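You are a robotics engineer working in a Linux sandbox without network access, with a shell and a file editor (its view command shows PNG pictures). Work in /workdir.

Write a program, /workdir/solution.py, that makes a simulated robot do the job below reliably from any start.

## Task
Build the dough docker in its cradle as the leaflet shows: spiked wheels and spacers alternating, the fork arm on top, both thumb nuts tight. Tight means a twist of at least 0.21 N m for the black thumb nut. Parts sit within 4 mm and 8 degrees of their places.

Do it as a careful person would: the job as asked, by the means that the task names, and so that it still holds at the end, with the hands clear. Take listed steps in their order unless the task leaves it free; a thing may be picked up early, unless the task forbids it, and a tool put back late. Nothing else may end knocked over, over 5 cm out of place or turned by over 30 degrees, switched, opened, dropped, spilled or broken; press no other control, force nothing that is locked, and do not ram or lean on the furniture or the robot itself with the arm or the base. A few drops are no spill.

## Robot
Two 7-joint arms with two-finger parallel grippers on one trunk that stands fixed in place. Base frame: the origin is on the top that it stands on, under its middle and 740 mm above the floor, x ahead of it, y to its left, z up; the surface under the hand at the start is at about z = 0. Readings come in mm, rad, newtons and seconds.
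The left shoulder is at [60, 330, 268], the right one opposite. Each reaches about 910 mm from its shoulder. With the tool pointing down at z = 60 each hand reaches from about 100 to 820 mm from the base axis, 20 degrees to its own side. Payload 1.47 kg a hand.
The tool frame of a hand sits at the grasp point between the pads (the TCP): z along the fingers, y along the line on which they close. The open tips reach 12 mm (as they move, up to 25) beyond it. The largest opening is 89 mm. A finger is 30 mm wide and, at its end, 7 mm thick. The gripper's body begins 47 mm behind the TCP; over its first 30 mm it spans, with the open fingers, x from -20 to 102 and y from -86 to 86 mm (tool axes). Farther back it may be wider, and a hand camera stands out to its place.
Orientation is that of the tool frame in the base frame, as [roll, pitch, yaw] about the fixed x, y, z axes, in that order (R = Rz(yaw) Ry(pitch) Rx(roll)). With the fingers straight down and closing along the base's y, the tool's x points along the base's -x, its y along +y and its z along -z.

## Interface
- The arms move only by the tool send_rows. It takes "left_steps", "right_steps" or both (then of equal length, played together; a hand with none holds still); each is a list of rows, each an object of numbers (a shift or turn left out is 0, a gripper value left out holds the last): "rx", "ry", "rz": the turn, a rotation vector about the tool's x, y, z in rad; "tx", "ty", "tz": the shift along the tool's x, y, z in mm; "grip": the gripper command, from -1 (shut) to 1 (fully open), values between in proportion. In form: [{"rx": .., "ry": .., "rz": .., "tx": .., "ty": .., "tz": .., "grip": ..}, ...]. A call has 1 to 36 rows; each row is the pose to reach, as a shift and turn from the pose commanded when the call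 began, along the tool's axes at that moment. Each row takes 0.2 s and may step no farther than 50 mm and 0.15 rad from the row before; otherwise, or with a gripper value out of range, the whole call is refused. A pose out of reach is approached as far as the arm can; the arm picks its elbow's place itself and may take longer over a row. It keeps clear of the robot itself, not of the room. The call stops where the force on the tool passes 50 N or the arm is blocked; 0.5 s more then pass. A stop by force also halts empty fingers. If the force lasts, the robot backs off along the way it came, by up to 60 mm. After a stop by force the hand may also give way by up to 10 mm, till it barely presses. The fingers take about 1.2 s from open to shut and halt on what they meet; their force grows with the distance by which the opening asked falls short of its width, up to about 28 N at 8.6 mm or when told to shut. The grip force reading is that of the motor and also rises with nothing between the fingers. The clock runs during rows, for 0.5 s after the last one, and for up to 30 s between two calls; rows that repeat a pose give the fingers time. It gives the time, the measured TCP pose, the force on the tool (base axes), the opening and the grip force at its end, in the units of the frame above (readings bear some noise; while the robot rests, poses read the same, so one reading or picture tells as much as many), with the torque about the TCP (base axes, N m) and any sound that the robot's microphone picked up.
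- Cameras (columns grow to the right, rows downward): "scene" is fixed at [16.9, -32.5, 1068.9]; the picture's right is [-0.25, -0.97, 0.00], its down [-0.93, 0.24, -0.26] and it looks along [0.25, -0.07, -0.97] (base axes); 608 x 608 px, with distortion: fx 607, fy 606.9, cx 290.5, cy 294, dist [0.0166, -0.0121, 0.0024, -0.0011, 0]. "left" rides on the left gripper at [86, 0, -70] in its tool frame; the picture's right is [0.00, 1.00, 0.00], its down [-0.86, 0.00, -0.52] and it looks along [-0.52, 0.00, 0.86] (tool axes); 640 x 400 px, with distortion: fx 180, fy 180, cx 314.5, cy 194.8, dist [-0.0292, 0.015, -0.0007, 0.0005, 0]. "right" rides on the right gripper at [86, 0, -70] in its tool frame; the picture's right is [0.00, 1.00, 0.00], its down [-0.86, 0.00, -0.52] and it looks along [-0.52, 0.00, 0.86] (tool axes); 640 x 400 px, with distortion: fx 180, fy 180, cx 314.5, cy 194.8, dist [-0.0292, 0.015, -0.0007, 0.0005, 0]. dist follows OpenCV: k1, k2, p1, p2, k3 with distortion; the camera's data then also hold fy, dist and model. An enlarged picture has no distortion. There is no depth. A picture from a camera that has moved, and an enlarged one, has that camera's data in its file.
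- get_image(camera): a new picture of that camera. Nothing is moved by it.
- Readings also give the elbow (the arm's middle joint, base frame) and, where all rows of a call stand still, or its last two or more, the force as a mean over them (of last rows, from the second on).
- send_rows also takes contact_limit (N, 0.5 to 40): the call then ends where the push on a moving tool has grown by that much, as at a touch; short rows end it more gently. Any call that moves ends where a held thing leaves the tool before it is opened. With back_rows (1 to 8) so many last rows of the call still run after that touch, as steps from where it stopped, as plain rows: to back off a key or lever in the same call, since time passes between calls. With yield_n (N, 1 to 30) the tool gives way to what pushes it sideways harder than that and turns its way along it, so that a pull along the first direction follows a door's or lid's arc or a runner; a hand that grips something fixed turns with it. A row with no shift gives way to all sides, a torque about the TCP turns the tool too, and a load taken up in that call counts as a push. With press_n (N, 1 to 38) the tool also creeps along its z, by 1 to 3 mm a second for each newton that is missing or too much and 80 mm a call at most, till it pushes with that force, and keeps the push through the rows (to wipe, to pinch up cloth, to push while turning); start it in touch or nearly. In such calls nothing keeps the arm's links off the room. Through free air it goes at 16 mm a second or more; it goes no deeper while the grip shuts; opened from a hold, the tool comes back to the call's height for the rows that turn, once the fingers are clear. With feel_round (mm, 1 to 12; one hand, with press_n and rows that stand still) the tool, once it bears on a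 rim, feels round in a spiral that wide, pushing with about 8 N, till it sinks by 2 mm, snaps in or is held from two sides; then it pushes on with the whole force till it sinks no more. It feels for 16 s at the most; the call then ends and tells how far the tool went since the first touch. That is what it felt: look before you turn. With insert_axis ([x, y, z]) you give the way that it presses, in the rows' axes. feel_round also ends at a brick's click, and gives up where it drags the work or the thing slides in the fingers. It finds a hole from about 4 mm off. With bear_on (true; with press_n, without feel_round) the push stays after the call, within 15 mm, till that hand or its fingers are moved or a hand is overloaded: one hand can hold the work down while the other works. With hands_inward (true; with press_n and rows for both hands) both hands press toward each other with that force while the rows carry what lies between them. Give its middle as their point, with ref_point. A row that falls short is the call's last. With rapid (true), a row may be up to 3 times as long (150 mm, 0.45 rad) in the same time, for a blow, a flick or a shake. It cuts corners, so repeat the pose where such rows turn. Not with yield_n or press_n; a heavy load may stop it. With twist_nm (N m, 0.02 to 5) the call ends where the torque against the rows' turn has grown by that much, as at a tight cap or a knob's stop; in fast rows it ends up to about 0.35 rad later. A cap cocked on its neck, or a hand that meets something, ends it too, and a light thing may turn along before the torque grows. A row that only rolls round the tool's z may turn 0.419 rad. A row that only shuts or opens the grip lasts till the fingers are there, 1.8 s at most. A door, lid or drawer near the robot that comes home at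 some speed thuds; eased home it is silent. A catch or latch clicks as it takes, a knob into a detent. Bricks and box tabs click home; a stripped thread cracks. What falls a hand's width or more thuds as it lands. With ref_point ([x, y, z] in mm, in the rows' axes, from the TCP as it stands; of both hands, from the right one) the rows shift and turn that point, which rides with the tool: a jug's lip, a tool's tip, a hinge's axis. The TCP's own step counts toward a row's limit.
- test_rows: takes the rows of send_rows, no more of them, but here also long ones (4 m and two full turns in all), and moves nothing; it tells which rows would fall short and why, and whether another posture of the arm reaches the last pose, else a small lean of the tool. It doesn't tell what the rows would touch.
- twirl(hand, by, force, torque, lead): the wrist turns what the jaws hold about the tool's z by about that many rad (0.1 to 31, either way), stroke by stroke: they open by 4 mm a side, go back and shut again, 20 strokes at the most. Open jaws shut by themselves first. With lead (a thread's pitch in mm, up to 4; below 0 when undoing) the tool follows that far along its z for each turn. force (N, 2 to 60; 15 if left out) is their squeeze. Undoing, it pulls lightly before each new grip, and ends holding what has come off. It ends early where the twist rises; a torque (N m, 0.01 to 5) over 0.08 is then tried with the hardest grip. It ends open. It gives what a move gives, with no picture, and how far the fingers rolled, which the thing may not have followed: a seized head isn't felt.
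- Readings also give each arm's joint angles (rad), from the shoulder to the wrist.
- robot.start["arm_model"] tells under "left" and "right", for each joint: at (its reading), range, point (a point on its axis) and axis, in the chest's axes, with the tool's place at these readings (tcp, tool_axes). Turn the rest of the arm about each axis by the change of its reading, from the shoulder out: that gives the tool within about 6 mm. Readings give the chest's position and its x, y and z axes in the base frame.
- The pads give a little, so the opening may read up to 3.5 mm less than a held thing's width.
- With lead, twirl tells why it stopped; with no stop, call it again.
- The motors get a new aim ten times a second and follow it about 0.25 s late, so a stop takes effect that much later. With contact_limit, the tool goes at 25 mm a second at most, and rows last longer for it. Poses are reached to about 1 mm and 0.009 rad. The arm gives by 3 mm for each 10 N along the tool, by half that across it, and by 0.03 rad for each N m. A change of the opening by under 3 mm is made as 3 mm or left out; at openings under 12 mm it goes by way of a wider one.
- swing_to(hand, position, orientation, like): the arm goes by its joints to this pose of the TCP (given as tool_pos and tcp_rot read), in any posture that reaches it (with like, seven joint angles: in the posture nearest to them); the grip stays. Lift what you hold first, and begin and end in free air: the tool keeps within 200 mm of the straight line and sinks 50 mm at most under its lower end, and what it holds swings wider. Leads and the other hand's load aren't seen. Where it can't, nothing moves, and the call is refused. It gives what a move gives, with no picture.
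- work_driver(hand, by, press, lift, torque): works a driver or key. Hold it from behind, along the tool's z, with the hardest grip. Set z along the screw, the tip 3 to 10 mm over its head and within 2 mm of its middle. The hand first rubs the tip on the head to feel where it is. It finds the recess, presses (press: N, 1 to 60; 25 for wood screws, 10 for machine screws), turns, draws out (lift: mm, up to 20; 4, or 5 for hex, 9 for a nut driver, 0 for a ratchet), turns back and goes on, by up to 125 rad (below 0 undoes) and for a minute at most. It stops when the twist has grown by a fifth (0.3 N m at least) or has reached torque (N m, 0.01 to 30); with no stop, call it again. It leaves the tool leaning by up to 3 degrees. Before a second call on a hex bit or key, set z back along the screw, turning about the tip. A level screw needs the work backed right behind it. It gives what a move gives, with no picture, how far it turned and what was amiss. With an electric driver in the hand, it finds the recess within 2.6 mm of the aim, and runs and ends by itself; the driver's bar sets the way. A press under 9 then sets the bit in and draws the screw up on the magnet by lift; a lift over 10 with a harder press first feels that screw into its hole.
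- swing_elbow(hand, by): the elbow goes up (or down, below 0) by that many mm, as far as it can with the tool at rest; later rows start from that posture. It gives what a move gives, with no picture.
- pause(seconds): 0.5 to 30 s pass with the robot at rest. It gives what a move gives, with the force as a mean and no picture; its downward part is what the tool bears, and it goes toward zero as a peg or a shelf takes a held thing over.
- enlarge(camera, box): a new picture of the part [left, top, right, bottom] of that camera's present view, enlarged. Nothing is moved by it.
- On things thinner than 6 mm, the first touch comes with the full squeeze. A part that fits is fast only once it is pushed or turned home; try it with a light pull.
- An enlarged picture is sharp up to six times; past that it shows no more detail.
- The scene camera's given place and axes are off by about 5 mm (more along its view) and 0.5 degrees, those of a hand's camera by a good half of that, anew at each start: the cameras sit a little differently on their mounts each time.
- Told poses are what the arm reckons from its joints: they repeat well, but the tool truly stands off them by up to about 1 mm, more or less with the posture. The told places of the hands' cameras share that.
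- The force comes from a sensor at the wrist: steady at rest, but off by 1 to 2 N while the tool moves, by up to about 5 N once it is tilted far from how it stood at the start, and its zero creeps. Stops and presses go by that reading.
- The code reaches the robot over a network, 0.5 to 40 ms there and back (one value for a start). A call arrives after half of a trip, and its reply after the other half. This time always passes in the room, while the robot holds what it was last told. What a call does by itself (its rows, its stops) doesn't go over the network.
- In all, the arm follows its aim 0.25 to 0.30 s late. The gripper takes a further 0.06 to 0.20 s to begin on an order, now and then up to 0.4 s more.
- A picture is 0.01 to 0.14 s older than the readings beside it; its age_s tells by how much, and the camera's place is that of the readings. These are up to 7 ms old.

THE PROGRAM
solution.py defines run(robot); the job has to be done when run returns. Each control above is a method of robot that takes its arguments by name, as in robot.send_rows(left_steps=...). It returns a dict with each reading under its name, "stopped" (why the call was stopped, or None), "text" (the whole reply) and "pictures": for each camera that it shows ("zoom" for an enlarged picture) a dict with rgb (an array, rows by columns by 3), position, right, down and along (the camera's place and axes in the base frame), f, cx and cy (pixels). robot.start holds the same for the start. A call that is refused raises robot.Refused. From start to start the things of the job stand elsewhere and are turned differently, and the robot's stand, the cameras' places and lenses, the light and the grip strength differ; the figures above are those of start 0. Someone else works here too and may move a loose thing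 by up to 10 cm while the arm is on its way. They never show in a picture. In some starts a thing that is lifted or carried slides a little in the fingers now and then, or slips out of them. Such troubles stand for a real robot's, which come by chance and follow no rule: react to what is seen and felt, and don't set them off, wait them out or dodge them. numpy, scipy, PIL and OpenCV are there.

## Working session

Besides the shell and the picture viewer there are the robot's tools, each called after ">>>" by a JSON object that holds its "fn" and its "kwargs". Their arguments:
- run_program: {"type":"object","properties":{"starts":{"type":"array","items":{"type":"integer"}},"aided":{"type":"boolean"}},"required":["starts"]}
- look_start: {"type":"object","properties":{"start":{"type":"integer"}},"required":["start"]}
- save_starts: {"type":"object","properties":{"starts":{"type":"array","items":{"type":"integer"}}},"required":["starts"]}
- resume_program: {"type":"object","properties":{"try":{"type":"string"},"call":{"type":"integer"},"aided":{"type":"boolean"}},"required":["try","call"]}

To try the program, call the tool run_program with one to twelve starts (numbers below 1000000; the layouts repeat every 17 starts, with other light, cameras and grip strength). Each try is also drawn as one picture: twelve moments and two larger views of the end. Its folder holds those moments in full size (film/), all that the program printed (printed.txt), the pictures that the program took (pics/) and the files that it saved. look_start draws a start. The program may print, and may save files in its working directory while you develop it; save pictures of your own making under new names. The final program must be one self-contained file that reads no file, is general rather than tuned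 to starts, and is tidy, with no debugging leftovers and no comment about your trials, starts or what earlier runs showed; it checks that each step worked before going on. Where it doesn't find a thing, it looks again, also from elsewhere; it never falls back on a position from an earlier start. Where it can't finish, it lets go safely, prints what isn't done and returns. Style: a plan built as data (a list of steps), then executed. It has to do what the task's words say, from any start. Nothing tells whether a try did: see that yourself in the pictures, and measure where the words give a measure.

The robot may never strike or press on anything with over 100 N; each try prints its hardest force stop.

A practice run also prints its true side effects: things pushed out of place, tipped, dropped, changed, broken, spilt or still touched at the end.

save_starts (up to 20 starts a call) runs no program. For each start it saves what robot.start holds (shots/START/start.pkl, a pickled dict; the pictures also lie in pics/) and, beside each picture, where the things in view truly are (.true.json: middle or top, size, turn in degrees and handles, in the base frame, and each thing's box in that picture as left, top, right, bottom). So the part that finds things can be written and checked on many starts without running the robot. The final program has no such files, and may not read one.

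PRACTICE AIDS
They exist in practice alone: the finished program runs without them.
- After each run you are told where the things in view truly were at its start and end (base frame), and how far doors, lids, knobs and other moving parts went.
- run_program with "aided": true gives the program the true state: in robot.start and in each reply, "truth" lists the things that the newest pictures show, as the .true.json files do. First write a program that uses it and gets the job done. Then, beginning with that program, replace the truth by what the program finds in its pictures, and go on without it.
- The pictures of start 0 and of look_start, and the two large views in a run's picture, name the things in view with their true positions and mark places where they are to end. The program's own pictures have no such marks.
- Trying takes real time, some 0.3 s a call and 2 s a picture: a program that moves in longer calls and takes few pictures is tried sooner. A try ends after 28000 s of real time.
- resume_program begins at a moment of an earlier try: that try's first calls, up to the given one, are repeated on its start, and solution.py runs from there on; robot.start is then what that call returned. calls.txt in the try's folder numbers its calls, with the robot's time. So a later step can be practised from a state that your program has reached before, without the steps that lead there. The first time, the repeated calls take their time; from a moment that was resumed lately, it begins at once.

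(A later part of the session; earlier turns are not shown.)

>>> {"fn": "run_program", "kwargs": {"starts": [119,120,123,124,125,127,131,132,134,135,122,126]}}

```text
start 119: the program ran to its end; ended at 2069 s after 901 calls; force stops 0; side effects: none; picture: runs/038_start119/film.png
truly, at the start (base frame, mm): docker cradle middle [329.0, -205.0, 56.0], turned 37.0 degrees; docker frame middle [420.0, -465.0, 95.0], turned -90.0 degrees; spiked wheel middle [405.0, 20.0, 31.0], turned -90.0 degrees; spacer middle [300.0, -370.0, 19.0], turned -90.0 degrees; spiked wheel middle [405.0, 108.0, 31.0], turned -90.0 degrees; spacer middle [272.0, -408.0, 19.0], turned 89.0 degrees; spiked wheel middle [405.0, 196.0, 31.0], turned -90.0 degrees; spacer middle [287.0, -549.0, 19.0], turned 31.0 degrees; spiked wheel middle [315.0, 20.0, 31.0], turned -90.0 degrees; spacer middle [213.0, -510.0, 19.0], turned -136.0 degrees; spiked wheel middle [315.0, 108.0, 31.0], turned -90.0 degrees; spiked wheel middle [315.0, 196.0, 31.0], turned -90.0 degrees; spiked wheel middle [225.0, 20.0, 31.0], turned -90.0 degrees; fork arm middle [361.0, -460.0, 29.0], turned -90.0 degrees; black thumb nut middle [171.0, 242.0, 23.0], turned 172.0 degrees; black thumb nut middle [215.0, 107.0, 23.0], turned -66.0 degrees
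truly, at the end (base frame, mm): docker cradle middle [329.0, -205.0, 56.0], turned 37.0 degrees; docker frame middle [345.0, -193.0, 100.0], turned 37.0 degrees; spiked wheel middle [277.0, -245.0, 58.0], turned -142.0 degrees; spiked wheel middle [277.0, -245.0, 114.0], turned -141.0 degrees; spiked wheel middle [277.0, -245.0, 152.0], turned -141.0 degrees; spiked wheel middle [277.0, -245.0, 39.0], turned -144.0 degrees; spiked wheel middle [277.0, -245.0, 95.0], turned -143.0 degrees; spiked wheel middle [277.0, -245.0, 133.0], turned -172.0 degrees; spiked wheel middle [277.0, -245.0, 77.0], turned -172.0 degrees; fork arm middle [301.0, -228.0, 163.0], turned 37.0 degrees; black thumb nut middle [325.0, -209.0, 175.0], turned -173.0 degrees; black thumb nut middle [277.0, -245.0, 175.0], turned -180.0 degrees; checked napkin middle [298.0, 502.0, 21.0], its own corners [[406.0, 560.0, 1.0], [346.0, 423.0, 1.0], [324.0, 463.0, 29.0], [163.0, 610.0, 1.0]], 27% lying open; frame rack middle [392.0, -453.0, 46.0], turned -90.0 degrees
Trouble with the spacer 4 on the axle: the spacer is no longer where it was.
The dough docker is built.

start 120: the program ran to its end; ended at 1637 s after 596 calls; force stops 0; side effects: none; picture: runs/038_start120/film.png
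truly, at the start (base frame, mm): docker cradle middle [482.0, -241.0, 54.0], turned 176.0 degrees; docker frame middle [470.0, -465.0, 95.0], turned -90.0 degrees; spiked wheel middle [455.0, 20.0, 31.0], turned -90.0 degrees; spacer middle [324.0, -375.0, 19.0], turned -18.0 degrees; spiked wheel middle [455.0, 108.0, 31.0], turned -90.0 degrees; spacer middle [350.0, -432.0, 19.0], turned -90.0 degrees; spiked wheel middle [455.0, 196.0, 31.0], turned -90.0 degrees; spacer middle [380.0, -589.0, 19.0], turned 57.0 degrees; spiked wheel middle [365.0, 20.0, 31.0], turned -90.0 degrees; spacer middle [258.0, -556.0, 19.0], turned -68.0 degrees; spiked wheel middle [365.0, 108.0, 31.0], turned -90.0 degrees; spacer middle [180.0, -331.0, 5.0], turned 135.0 degrees; spiked wheel middle [365.0, 196.0, 31.0], turned -90.0 degrees; spacer middle [201.0, -474.0, 19.0], turned -96.0 degrees; spiked wheel middle [275.0, 20.0, 31.0], turned -90.0 degrees; fork arm middle [411.0, -460.0, 29.0], turned -90.0 degrees
truly, at the end (base frame, mm): docker cradle middle [482.0, -241.0, 54.0], turned 176.0 degrees; docker frame middle [463.0, -240.0, 99.0], turned 177.0 degrees; spiked wheel middle [546.0, -245.0, 36.0], turned -1.0 degrees; spacer middle [547.0, -245.0, 46.0], turned 129.0 degrees; spiked wheel middle [548.0, -245.0, 93.0], turned -1.0 degrees; spacer middle [547.0, -245.0, 65.0], turned 58.0 degrees; spiked wheel middle [548.0, -245.0, 130.0], turned -2.0 degrees; spacer middle [548.0, -245.0, 83.0], turned -151.0 degrees; spiked wheel middle [547.0, -245.0, 55.0], turned -2.0 degrees; spacer middle [548.0, -245.0, 102.0], turned 111.0 degrees; spiked wheel middle [548.0, -244.0, 112.0], turned -2.0 degrees; spacer middle [548.0, -245.0, 121.0], turned -107.0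 degrees; spiked wheel middle [548.0, -245.0, 149.0], turned -32.0 degrees; spacer middle [548.0, -245.0, 140.0], turned 68.0 degrees; spiked wheel middle [547.0, -245.0, 74.0], turned -2.0 degrees; fork arm middle [519.0, -243.0, 161.0], turned 177.0 degrees
The dough docker is built.

start 123: the program ran to its end; ended at 1772 s after 694 calls; force stops 0; side effects: none; picture: runs/038_start123/film.png
truly, at the start (base frame, mm): docker cradle middle [340.0, -153.0, 56.0], turned -54.0 degrees; docker frame middle [420.0, -465.0, 95.0], turned -90.0 degrees; spiked wheel middle [405.0, 20.0, 31.0], turned -90.0 degrees; spacer middle [284.0, -371.0, 19.0], turned -112.0 degrees; spiked wheel middle [405.0, 108.0, 31.0], turned -90.0 degrees; spacer middle [303.0, -574.0, 19.0], turned 8.0 degrees; spiked wheel middle [405.0, 196.0, 31.0], turned -90.0 degrees; spacer middle [300.0, -494.0, 19.0], turned -90.0 degrees; spiked wheel middle [315.0, 20.0, 31.0], turned -90.0 degrees; spacer middle [196.0, -406.0, 19.0], turned -137.0 degrees; spiked wheel middle [315.0, 108.0, 31.0], turned -90.0 degrees; spacer middle [156.0, -528.0, 19.0], turned -121.0 degrees; spiked wheel middle [315.0, 196.0, 31.0], turned -90.0 degrees; spacer middle [229.0, -547.0, 19.0], turned 8.0 degrees; spiked wheel middle [225.0, 20.0, 31.0], turned -90.0 degrees; fork arm middle [361.0, -460.0, 29.0], turned -90.0 degrees
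truly, at the end (base frame, mm): docker cradle middle [340.0, -153.0, 56.0], turned -54.0 degrees; docker frame middle [351.0, -169.0, 100.0], turned -53.0 degrees; spiked wheel middle [300.0, -101.0, 58.0], turned -143.0 degrees; spiked wheel middle [300.0, -101.0, 114.0], turned -142.0 degrees; spiked wheel middle [300.0, -101.0, 152.0], turned -143.0 degrees; spiked wheel middle [300.0, -101.0, 39.0], turned -143.0 degrees; spiked wheel middle [300.0, -101.0, 95.0], turned -143.0 degrees; spiked wheel middle [300.0, -101.0, 133.0], turned -172.0 degrees; spiked wheel middle [300.0, -101.0, 77.0], turned -173.0 degrees; fork arm middle [317.0, -125.0, 163.0], turned -53.0 degrees; black thumb nut middle [300.0, -101.0, 175.0], turned -137.0 degrees; black thumb nut middle [336.0, -149.0, 175.0], turned -132.0 degrees; checked napkin middle [298.0, 502.0, 21.0], its own corners [[406.0, 561.0, 1.0], [346.0, 423.0, 1.0], [324.0, 463.0, 29.0], [163.0, 610.0, 1.0]], 27% lying open; frame rack middle [393.0, -452.0, 46.0], turned -90.0 degrees
Trouble with the spacer 4 on the axle: the spacer is no longer where it was.
The dough docker is built.

start 124: the program ran to its end; ended at 1590 s after 617 calls; force stops 0; side effects: none; picture: runs/038_start124/film.png
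truly, at the start (base frame, mm): docker cradle middle [327.0, -173.0, 56.0], turned 101.0 degrees; docker frame middle [420.0, -465.0, 95.0], turned -90.0 degrees; spiked wheel middle [405.0, 20.0, 31.0], turned -90.0 degrees; spacer middle [460.0, -301.0, 19.0], turned -34.0 degrees; spiked wheel middle [405.0, 108.0, 31.0], turned -90.0 degrees; spacer middle [300.0, -432.0, 19.0], turned -90.0 degrees; spiked wheel middle [405.0, 196.0, 31.0], turned -90.0 degrees; spacer middle [297.0, -534.0, 19.0], turned -170.0 degrees; spiked wheel middle [315.0, 20.0, 31.0], turned -90.0 degrees; spacer middle [230.0, -505.0, 19.0], turned 81.0 degrees; spiked wheel middle [315.0, 108.0, 31.0], turned -90.0 degrees; spiked wheel middle [315.0, 196.0, 31.0], turned -90.0 degrees; spacer middle [234.0, -573.0, 19.0], turned -26.0 degrees; spiked wheel middle [225.0, 20.0, 31.0], turned -90.0 degrees; fork arm middle [361.0, -460.0, 29.0], turned -90.0 degrees; black thumb nut middle [154.0, 211.0, 23.0], turned 179.0 degrees
truly, at the end (base frame, mm): docker cradle middle [327.0, -173.0, 56.0], turned 101.0 degrees; docker frame middle [323.0, -153.0, 100.0], turned 101.0 degrees; spiked wheel middle [340.0, -236.0, 58.0], turned -78.0 degrees; spacer middle [340.0, -236.0, 48.0], turned 20.0 degrees; spiked wheel middle [340.0, -237.0, 114.0], turned -79.0 degrees; spacer middle [340.0, -236.0, 67.0], turned -1.0 degrees; spiked wheel middle [340.0, -236.0, 152.0], turned -78.0 degrees; spacer middle [340.0, -236.0, 105.0], turned -70.0 degrees; spiked wheel middle [339.0, -236.0, 39.0], turned -79.0 degrees; spiked wheel middle [340.0, -236.0, 95.0], turned -79.0 degrees; spacer middle [340.0, -236.0, 142.0], turned -41.0 degrees; spiked wheel middle [340.0, -237.0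, 133.0], turned -109.0 degrees; spacer middle [339.0, -236.0, 124.0], turned 91.0 degrees; spiked wheel middle [340.0, -236.0, 77.0], turned -110.0 degrees; fork arm middle [335.0, -207.0, 163.0], turned 101.0 degrees; black thumb nut middle [328.0, -177.0, 175.0], turned -111.0 degrees
The dough docker is built.

start 125: the program ran to its end; ended at 1527 s after 605 calls; force stops 0; side effects: none; picture: runs/038_start125/film.png
truly, at the start (base frame, mm): docker cradle middle [352.0, -287.0, 56.0], turned 77.0 degrees; docker frame middle [420.0, -565.0, 95.0], turned -90.0 degrees; spiked wheel middle [405.0, -80.0, 31.0], turned -90.0 degrees; spacer middle [464.0, -414.0, 19.0], turned -42.0 degrees; spiked wheel middle [405.0, 8.0, 31.0], turned -90.0 degrees; spacer middle [291.0, -642.0, 19.0], turned 127.0 degrees; spiked wheel middle [405.0, 96.0, 31.0], turned -90.0 degrees; spacer middle [279.0, -536.0, 19.0], turned -77.0 degrees; spiked wheel middle [315.0, -80.0, 31.0], turned -90.0 degrees; spacer middle [164.0, -495.0, 19.0], turned -153.0 degrees; spiked wheel middle [315.0, 8.0, 31.0], turned -90.0 degrees; spacer middle [192.0, -424.0, 19.0], turned 158.0 degrees; spiked wheel middle [315.0, 96.0, 31.0], turned -90.0 degrees; spacer middle [257.0, -490.0, 19.0], turned 118.0 degrees; spiked wheel middle [225.0, -80.0, 31.0], turned -90.0 degrees; fork arm middle [361.0, -560.0, 29.0], turned -90.0 degrees
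truly, at the end (base frame, mm): docker cradle middle [352.0, -287.0, 56.0], turned 77.0 degrees; docker frame middle [356.0, -266.0, 100.0], turned 78.0 degrees; spiked wheel middle [338.0, -350.0, 58.0], turned -104.0 degrees; spacer middle [338.0, -349.0, 48.0], turned 6.0 degrees; spiked wheel middle [338.0, -350.0, 114.0], turned -102.0 degrees; spacer middle [338.0, -349.0, 105.0], turned -138.0 degrees; spiked wheel middle [339.0, -349.0, 152.0], turned -101.0 degrees; spacer middle [338.0, -349.0, 86.0], turned 0.0 degrees; spiked wheel middle [339.0, -350.0, 39.0], turned -102.0 degrees; spacer middle [339.0, -349.0, 142.0], turned -60.0 degrees; spiked wheel middle [338.0, -350.0, 95.0], turned -102.0 degrees; spacer middle [339.0, -350.0, 124.0], turned -139.0 degrees; spiked wheel middle [338.0, -349.0, 133.0], turned -102.0 degrees; spacer middle [338.0, -349.0, 67.0], turned -164.0 degrees; spiked wheel middle [338.0, -349.0, 77.0], turned -102.0 degrees; fork arm middle [345.0, -321.0, 163.0], turned -102.0 degrees
Trouble with the fork arm on the studs: the fork arm slipped out of the fingers.
The dough docker is built.

start 127: the program ran to its end; ended at 1522 s after 617 calls; force stops 0; side effects: none; picture: runs/038_start127/film.png
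truly, at the start (base frame, mm): docker cradle middle [305.0, -185.0, 56.0], turned -90.0 degrees; docker frame middle [420.0, -465.0, 95.0], turned -90.0 degrees; spiked wheel middle [405.0, 20.0, 31.0], turned -90.0 degrees; spacer middle [411.0, -139.0, 19.0], turned 94.0 degrees; spiked wheel middle [405.0, 108.0, 31.0], turned -90.0 degrees; spacer middle [300.0, -432.0, 19.0], turned -90.0 degrees; spiked wheel middle [405.0, 196.0, 31.0], turned -90.0 degrees; spacer middle [300.0, -494.0, 19.0], turned -90.0 degrees; spiked wheel middle [315.0, 20.0, 31.0], turned -90.0 degrees; spacer middle [180.0, -544.0, 19.0], turned -135.0 degrees; spiked wheel middle [315.0, 108.0, 31.0], turned -90.0 degrees; spacer middle [157.0, -402.0, 19.0], turned -154.0 degrees; spiked wheel middle [315.0, 196.0, 31.0], turned -90.0 degrees; spacer middle [250.0, -587.0, 19.0], turned -178.0 degrees; spiked wheel middle [225.0, 20.0, 31.0], turned -90.0 degrees; fork arm middle [361.0, -460.0, 29.0], turned -90.0 degrees
truly, at the end (base frame, mm): docker cradle middle [305.0, -185.0, 56.0], turned -90.0 degrees; docker frame middle [305.0, -204.0, 100.0], turned -89.0 degrees; spiked wheel middle [304.0, -119.0, 77.0], turned -177.0 degrees; spacer middle [304.0, -120.0, 48.0], turned 24.0 degrees; spiked wheel middle [304.0, -119.0, 114.0], turned 180.0 degrees; spiked wheel middle [304.0, -119.0, 152.0], turned -176.0 degrees; spiked wheel middle [304.0, -119.0, 39.0], turned 179.0 degrees; spiked wheel middle [304.0, -120.0, 95.0], turned -178.0 degrees; spacer middle [304.0, -120.0, 142.0], turned -150.0 degrees; spiked wheel middle [304.0, -119.0, 133.0], turned 153.0 degrees; spiked wheel middle [304.0, -119.0, 58.0], turned 151.0 degrees; fork arm middle [305.0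, -149.0, 163.0], turned -90.0 degrees; black thumb nut middle [305.0, -179.0, 175.0], turned 168.0 degrees; black thumb nut middle [304.0, -119.0, 175.0], turned 37.0 degrees; checked napkin middle [298.0, 502.0, 21.0], its own corners [[406.0, 561.0, 1.0], [346.0, 423.0, 1.0], [324.0, 463.0, 29.0], [163.0, 610.0, 1.0]], 27% lying open; frame rack middle [393.0, -452.0, 46.0], turned -90.0 degrees
Trouble with the thumb nut tight on the axle: the thumb nut is no longer where it was.
The dough docker is built.

start 131: the program ran to its end; ended at 1855 s after 746 calls; force stops 0; side effects: none; picture: runs/038_start131/film.png
truly, at the start (base frame, mm): docker cradle middle [324.0, -185.0, 56.0], turned 177.0 degrees; docker frame middle [420.0, -465.0, 95.0], turned -90.0 degrees; spiked wheel middle [405.0, 20.0, 31.0], turned -90.0 degrees; spacer middle [388.0, -314.0, 19.0], turned -99.0 degrees; spiked wheel middle [405.0, 108.0, 31.0], turned -90.0 degrees; spacer middle [289.0, -426.0, 19.0], turned 47.0 degrees; spiked wheel middle [405.0, 196.0, 31.0], turned -90.0 degrees; spacer middle [309.0, -541.0, 19.0], turned 11.0 degrees; spiked wheel middle [315.0, 20.0, 31.0], turned -90.0 degrees; spacer middle [193.0, -481.0, 19.0], turned -128.0 degrees; spiked wheel middle [315.0, 108.0, 31.0], turned -90.0 degrees; spacer middle [173.0, -379.0, 19.0], turned 54.0 degrees; spiked wheel middle [315.0, 196.0, 31.0], turned -90.0 degrees; spacer middle [214.0, -427.0, 19.0], turned -108.0 degrees; spiked wheel middle [225.0, 20.0, 31.0], turned -90.0 degrees; fork arm middle [361.0, -460.0, 29.0], turned -90.0 degrees
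truly, at the end (base frame, mm): docker cradle middle [324.0, -185.0, 56.0], turned 177.0 degrees; docker frame middle [304.0, -184.0, 100.0], turned 177.0 degrees; spiked wheel middle [389.0, -188.0, 77.0], turned -1.0 degrees; spacer middle [389.0, -188.0, 48.0], turned 31.0 degrees; spiked wheel middle [389.0, -188.0, 114.0], turned -2.0 degrees; spacer middle [390.0, -188.0, 67.0], turned -164.0 degrees; spiked wheel middle [389.0, -188.0, 152.0], turned -1.0 degrees; spiked wheel middle [389.0, -188.0, 39.0], turned -2.0 degrees; spiked wheel middle [389.0, -188.0, 95.0], turned -31.0 degrees; spacer middle [389.0, -188.0, 105.0], turned -118.0 degrees; spiked wheel middle [389.0, -188.0, 133.0], turned -32.0 degrees; spiked wheel middle [389.0, -188.0, 58.0], turned -29.0 degrees; fork arm middle [360.0, -187.0, 163.0], turned 178.0 degrees; black thumb nut middle [389.0, -188.0, 175.0], turned 62.0 degrees; black thumb nut middle [329.0, -186.0, 175.0], turned 109.0 degrees; checked napkin middle [298.0, 502.0, 21.0], its own corners [[406.0, 561.0, 1.0], [346.0, 423.0, 1.0], [324.0, 463.0, 29.0], [163.0, 610.0, 1.0]], 27% lying open
Trouble with the frame in the cradle: the frame does not go onto its place.
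The dough docker is built.

start 132: the program ran to its end; ended at 1579 s after 652 calls; force stops 0; side effects: none; picture: runs/038_start132/film.png
truly, at the start (base frame, mm): docker cradle middle [297.0, -193.0, 56.0], turned 140.0 degrees; docker frame middle [420.0, -465.0, 95.0], turned -90.0 degrees; spiked wheel middle [405.0, 20.0, 31.0], turned -90.0 degrees; spacer middle [300.0, -370.0, 19.0], turned -90.0 degrees; spiked wheel middle [405.0, 108.0, 31.0], turned -90.0 degrees; spacer middle [289.0, -568.0, 19.0], turned 118.0 degrees; spiked wheel middle [405.0, 196.0, 31.0], turned -90.0 degrees; spacer middle [308.0, -428.0, 19.0], turned -148.0 degrees; spiked wheel middle [315.0, 20.0, 31.0], turned -90.0 degrees; spiked wheel middle [315.0, 108.0, 31.0], turned -90.0 degrees; spiked wheel middle [315.0, 196.0, 31.0], turned -90.0 degrees; spacer middle [193.0, -420.0, 19.0], turned -55.0 degrees; spiked wheel middle [225.0, 20.0, 31.0], turned -90.0 degrees; fork arm middle [361.0, -460.0, 29.0], turned -90.0 degrees; black thumb nut middle [244.0, 154.0, 23.0], turned 26.0 degrees; leaflet middle [576.0, 115.0, 133.0], turned -90.0 degrees
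truly, at the end (base frame, mm): docker cradle middle [297.0, -193.0, 56.0], turned 140.0 degrees; docker frame middle [281.0, -179.0, 100.0], turned 140.0 degrees; spiked wheel middle [346.0, -234.0, 77.0], turned -39.0 degrees; spiked wheel middle [346.0, -234.0, 114.0], turned -40.0 degrees; spiked wheel middle [346.0, -234.0, 152.0], turned -39.0 degrees; spiked wheel middle [347.0, -234.0, 39.0], turned -40.0 degrees; spiked wheel middle [346.0, -234.0, 95.0], turned -40.0 degrees; spiked wheel middle [346.0, -234.0, 133.0], turned -70.0 degrees; spiked wheel middle [346.0, -234.0, 58.0], turned -69.0 degrees; fork arm middle [323.0, -215.0, 163.0], turned 140.0 degrees; black thumb nut middle [300.0, -196.0, 175.0], turned 60.0 degrees; black thumb nut middle [346.0, -234.0, 175.0], turned 17.0 degrees; checked napkin middle [298.0, 502.0, 21.0], its own corners [[406.0, 561.0, 1.0], [346.0, 423.0, 1.0], [324.0, 463.0, 29.0], [163.0, 610.0, 1.0]], 27% lying open; frame rack middle [393.0, -452.0, 46.0], turned -90.0 degrees
Trouble with the spacer 2 on the axle: the spacer is no longer where it was.
The dough docker is built.

start 134: the program ran to its end; ended at 1819 s after 789 calls; force stops 0; side effects: none; picture: runs/038_start134/film.png
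truly, at the start (base frame, mm): docker cradle middle [424.0, -171.0, 56.0], turned 23.0 degrees; docker frame middle [470.0, -415.0, 95.0], turned -90.0 degrees; spiked wheel middle [455.0, 70.0, 31.0], turned -90.0 degrees; spacer middle [330.0, -40.0, 19.0], turned -94.0 degrees; spiked wheel middle [455.0, 158.0, 31.0], turned -90.0 degrees; spacer middle [350.0, -382.0, 19.0], turned -90.0 degrees; spiked wheel middle [455.0, 246.0, 31.0], turned -90.0 degrees; spacer middle [345.0, -485.0, 19.0], turned 125.0 degrees; spiked wheel middle [365.0, 70.0, 31.0], turned -90.0 degrees; spacer middle [230.0, -432.0, 19.0], turned 31.0 degrees; spiked wheel middle [365.0, 158.0, 31.0], turned -90.0 degrees; spacer middle [269.0, -500.0, 19.0], turned 156.0 degrees; spiked wheel middle [365.0, 246.0, 31.0], turned -90.0 degrees; spacer middle [288.0, -444.0, 19.0], turned -90.0 degrees; spiked wheel middle [275.0, 70.0, 31.0], turned -90.0 degrees; fork arm middle [411.0, -410.0, 29.0], turned -90.0 degrees
truly, at the end (base frame, mm): docker cradle middle [424.0, -171.0, 56.0], turned 23.0 degrees; docker frame middle [442.0, -163.0, 100.0], turned 24.0 degrees; spiked wheel middle [363.0, -197.0, 39.0], turned -66.0 degrees; spacer middle [363.0, -197.0, 48.0], turned -58.0 degrees; spiked wheel middle [364.0, -197.0, 95.0], turned -62.0 degrees; spacer middle [364.0, -197.0, 67.0], turned 1.0 degrees; spiked wheel middle [364.0, -197.0, 133.0], turned -96.0 degrees; spiked wheel middle [364.0, -196.0, 58.0], turned -64.0 degrees; spacer middle [364.0, -197.0, 142.0], turned 145.0 degrees; spiked wheel middle [364.0, -197.0, 114.0], turned -63.0 degrees; spiked wheel middle [364.0, -197.0, 152.0], turned -95.0 degrees; spiked wheel middle [364.0, -196.0, 77.0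], turned -95.0 degrees; fork arm middle [392.0, -185.0, 163.0], turned 24.0 degrees; black thumb nut middle [419.0, -173.0, 175.0], turned -129.0 degrees; black thumb nut middle [364.0, -197.0, 175.0], turned 19.0 degrees; checked napkin middle [348.0, 552.0, 21.0], its own corners [[456.0, 611.0, 1.0], [396.0, 473.0, 1.0], [374.0, 513.0, 29.0], [213.0, 660.0, 1.0]], 27% lying open
Trouble with the thumb nut tight on the post: the fingers shut to 0 mm, which is not the thumb nut.
The dough docker is built.

start 135: the program ran to its end; ended at 1588 s after 617 calls; force stops 0; side effects: none; picture: runs/038_start135/film.png
truly, at the start (base frame, mm): docker cradle middle [385.0, -260.0, 56.0], turned -4.0 degrees; docker frame middle [470.0, -565.0, 95.0], turned -90.0 degrees; spiked wheel middle [455.0, -80.0, 31.0], turned -90.0 degrees; spacer middle [431.0, -374.0, 19.0], turned 87.0 degrees; spiked wheel middle [455.0, 8.0, 31.0], turned -90.0 degrees; spacer middle [331.0, -528.0, 19.0], turned -180.0 degrees; spiked wheel middle [455.0, 96.0, 31.0], turned -90.0 degrees; spacer middle [349.0, -619.0, 19.0], turned -139.0 degrees; spiked wheel middle [365.0, -80.0, 31.0], turned -90.0 degrees; spacer middle [247.0, -598.0, 19.0], turned 21.0 degrees; spiked wheel middle [365.0, 8.0, 31.0], turned -90.0 degrees; spacer middle [230.0, -452.0, 19.0], turned -125.0 degrees; spiked wheel middle [365.0, 96.0, 31.0], turned -90.0 degrees; spacer middle [288.0, -413.0, 19.0], turned 137.0 degrees; spiked wheel middle [275.0, -80.0, 31.0], turned -90.0 degrees; fork arm middle [411.0, -560.0, 29.0], turned -90.0 degrees
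truly, at the end (base frame, mm): docker cradle middle [385.0, -260.0, 56.0], turned -4.0 degrees; docker frame middle [404.0, -261.0, 100.0], turned -4.0 degrees; spiked wheel middle [320.0, -256.0, 58.0], turned -93.0 degrees; spacer middle [320.0, -256.0, 48.0], turned 126.0 degrees; spiked wheel middle [320.0, -256.0, 114.0], turned -94.0 degrees; spacer middle [320.0, -256.0, 86.0], turned -108.0 degrees; spiked wheel middle [320.0, -256.0, 152.0], turned -92.0 degrees; spacer middle [320.0, -256.0, 105.0], turned -54.0 degrees; spiked wheel middle [320.0, -256.0, 39.0], turned -95.0 degrees; spacer middle [319.0, -256.0, 124.0], turned 123.0 degrees; spiked wheel middle [320.0, -256.0, 95.0], turned -94.0 degrees; spacer middle [320.0, -256.0, 142.0], turned -55.0 degrees; spiked wheel middle [320.0, -256.0, 133.0], turned -93.0 degrees; spacer middle [319.0, -256.0, 67.0], turned -164.0 degrees; spiked wheel middle [319.0, -256.0, 77.0], turned -93.0 degrees; fork arm middle [351.0, -257.0, 163.0], turned -4.0 degrees
Trouble with the thumb nut tight on the post: the right hand met something on its way down.
The dough docker is built.

start 122: the program ran to its end; ended at 1408 s after 639 calls; force stops 0; side effects: none; picture: runs/038_start122/film.png
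truly, at the start (base frame, mm): docker cradle middle [342.0, -207.0, 56.0], turned 45.0 degrees; docker frame middle [470.0, -515.0, 95.0], turned -90.0 degrees; spiked wheel middle [455.0, -30.0, 31.0], turned -90.0 degrees; spacer middle [504.0, -341.0, 19.0], turned -174.0 degrees; spiked wheel middle [455.0, 58.0, 31.0], turned -90.0 degrees; spacer middle [350.0, -482.0, 19.0], turned -90.0 degrees; spiked wheel middle [455.0, 146.0, 31.0], turned -90.0 degrees; spacer middle [352.0, -621.0, 19.0], turned 113.0 degrees; spiked wheel middle [365.0, -30.0, 31.0], turned -90.0 degrees; spacer middle [221.0, -454.0, 19.0], turned 148.0 degrees; spiked wheel middle [365.0, 58.0, 31.0], turned -90.0 degrees; spacer middle [221.0, -596.0, 19.0], turned 103.0 degrees; spiked wheel middle [365.0, 146.0, 31.0], turned -90.0 degrees; spacer middle [275.0, -435.0, 19.0], turned -165.0 degrees; spiked wheel middle [275.0, -30.0, 31.0], turned -90.0 degrees; fork arm middle [411.0, -510.0, 29.0], turned -90.0 degrees
truly, at the end (base frame, mm): docker cradle middle [342.0, -207.0, 56.0], turned 45.0 degrees; docker frame middle [356.0, -192.0, 100.0], turned 46.0 degrees; spiked wheel middle [297.0, -253.0, 77.0], turned -133.0 degrees; spacer middle [297.0, -253.0, 48.0], turned -163.0 degrees; spiked wheel middle [297.0, -253.0, 114.0], turned -132.0 degrees; spacer middle [297.0, -253.0, 86.0], turned -44.0 degrees; spiked wheel middle [297.0, -254.0, 152.0], turned -132.0 degrees; spiked wheel middle [297.0, -253.0, 39.0], turned -134.0 degrees; spiked wheel middle [297.0, -253.0, 95.0], turned -132.0 degrees; spiked wheel middle [296.0, -254.0, 133.0], turned -133.0 degrees; spacer middle [297.0, -253.0, 67.0], turned -133.0 degrees; spiked wheel middle [297.0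, -254.0, 58.0], turned -133.0 degrees; fork arm middle [317.0, -232.0, 163.0], turned 46.0 degrees; black thumb nut middle [297.0, -253.0, 175.0], turned 124.0 degrees; black thumb nut middle [338.0, -210.0, 175.0], turned 167.0 degrees; checked napkin middle [348.0, 452.0, 21.0], its own corners [[456.0, 511.0, 1.0], [396.0, 373.0, 1.0], [374.0, 413.0, 29.0], [213.0, 560.0, 1.0]], 27% lying open
The dough docker is built.

start 126: the program ran to its end; ended at 1470 s after 577 calls; force stops 0; side effects: none; picture: runs/038_start126/film.png
truly, at the start (base frame, mm): docker cradle middle [419.0, -220.0, 56.0], turned 19.0 degrees; docker frame middle [470.0, -465.0, 95.0], turned -90.0 degrees; spiked wheel middle [455.0, 20.0, 31.0], turned -90.0 degrees; spacer middle [350.0, -370.0, 19.0], turned -90.0 degrees; spiked wheel middle [455.0, 108.0, 31.0], turned -90.0 degrees; spacer middle [350.0, -432.0, 19.0], turned -90.0 degrees; spiked wheel middle [455.0, 196.0, 31.0], turned -90.0 degrees; spacer middle [339.0, -546.0, 19.0], turned 26.0 degrees; spiked wheel middle [365.0, 20.0, 31.0], turned -90.0 degrees; spacer middle [239.0, -537.0, 19.0], turned 44.0 degrees; spiked wheel middle [365.0, 108.0, 31.0], turned -90.0 degrees; spacer middle [290.0, -470.0, 19.0], turned -148.0 degrees; spiked wheel middle [365.0, 196.0, 31.0], turned -90.0 degrees; spacer middle [217.0, -478.0, 19.0], turned -166.0 degrees; spiked wheel middle [275.0, 20.0, 31.0], turned -90.0 degrees; fork arm middle [411.0, -460.0, 29.0], turned -90.0 degrees
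truly, at the end (base frame, mm): docker cradle middle [419.0, -220.0, 56.0], turned 19.0 degrees; docker frame middle [438.0, -214.0, 100.0], turned 20.0 degrees; spiked wheel middle [358.0, -243.0, 39.0], turned -159.0 degrees; spacer middle [358.0, -243.0, 48.0], turned -100.0 degrees; spiked wheel middle [358.0, -243.0, 95.0], turned -159.0 degrees; spacer middle [358.0, -243.0, 67.0], turned -98.0 degrees; spiked wheel middle [359.0, -243.0, 133.0], turned -159.0 degrees; spacer middle [358.0, -243.0, 105.0], turned 53.0 degrees; spiked wheel middle [358.0, -243.0, 58.0], turned -160.0 degrees; spacer middle [359.0, -243.0, 124.0], turned 65.0 degrees; spiked wheel middle [358.0, -243.0, 114.0], turned -157.0 degrees; spacer middle [358.0, -243.0, 86.0], turned -142.0 degrees; spiked wheel middle [358.0, -243.0, 152.0], turned -159.0 degrees; spacer middle [358.0, -243.0, 142.0], turned -159.0 degrees; spiked wheel middle [358.0, -243.0, 77.0], turned -158.0 degrees; fork arm middle [386.0, -233.0, 163.0], turned 20.0 degrees
The dough docker is built.
```

```bash
cd /workdir && ls && wc -l src/*.py && ls runs | tail -20
```

```text
build.py
cap.log
cap.py
cap12.log
cap2.py
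cap2a.log
cap2b.log
cap4.log
core.py
cs.py
d2.py
dev.py
dims.py
drop.py
e1.py
e10.py
e11.py
e2.py
e3.py
e4.py
e5.py
e6.py
e7.py
e8.py
e9.py
e_tmp.py
ed.py
lib0.py
m0.py
m1.py
m2.py
mendL2.pkl
mendR2.pkl
mont.py
o1.txt
o2.txt
p20.py
pics
push.pkl
replay.py
runs
sheet.py
shots
solution.py
spy.py
src
src_v1
src_v2
src_v3
src_v4
src_v5
src_v6
src_v7
src_v8
start0
t1.py
t10.py
t11.py
t12.py
t13.py
t14.py
t15.py
t16.py
t17.py
t18.py
t19.py
t2.py
t20.py
t21.py
t22.py
t23.py
t24.py
t25.py
t26.out
t26.py
t27.py
t28.py
t29.py
t3.py
t30.py
t31.py
t32.py
t33.py
t34.py
t4.py
t40.png
t40.py
t41.png
t41.py
t42.py
t43.png
t43.py
t44.png
t44.py
t45.png
t46.py
t47.py
t48.py
t5.py
t6.py
t7.py
t8.py
t9.py
taps.py
tr.sh
v
  115 src/a_base.py
  100 src/b_shapes.py
  178 src/c_parts.py
  140 src/d_view.py
  245 src/e_fit.py
  263 src/f_arm.py
  227 src/g_pilot.py
  185 src/h_scout.py
  462 src/i_fitter.py
   29 src/j_plan.py
 1944 total
036_start109
036_start111
036_start112
036_start113
036_start116
036_start117
036_start118
037_start108
038_start119
038_start120
038_start122
038_start123
038_start124
038_start125
038_start126
038_start127
038_start131
038_start132
038_start134
038_start135
```

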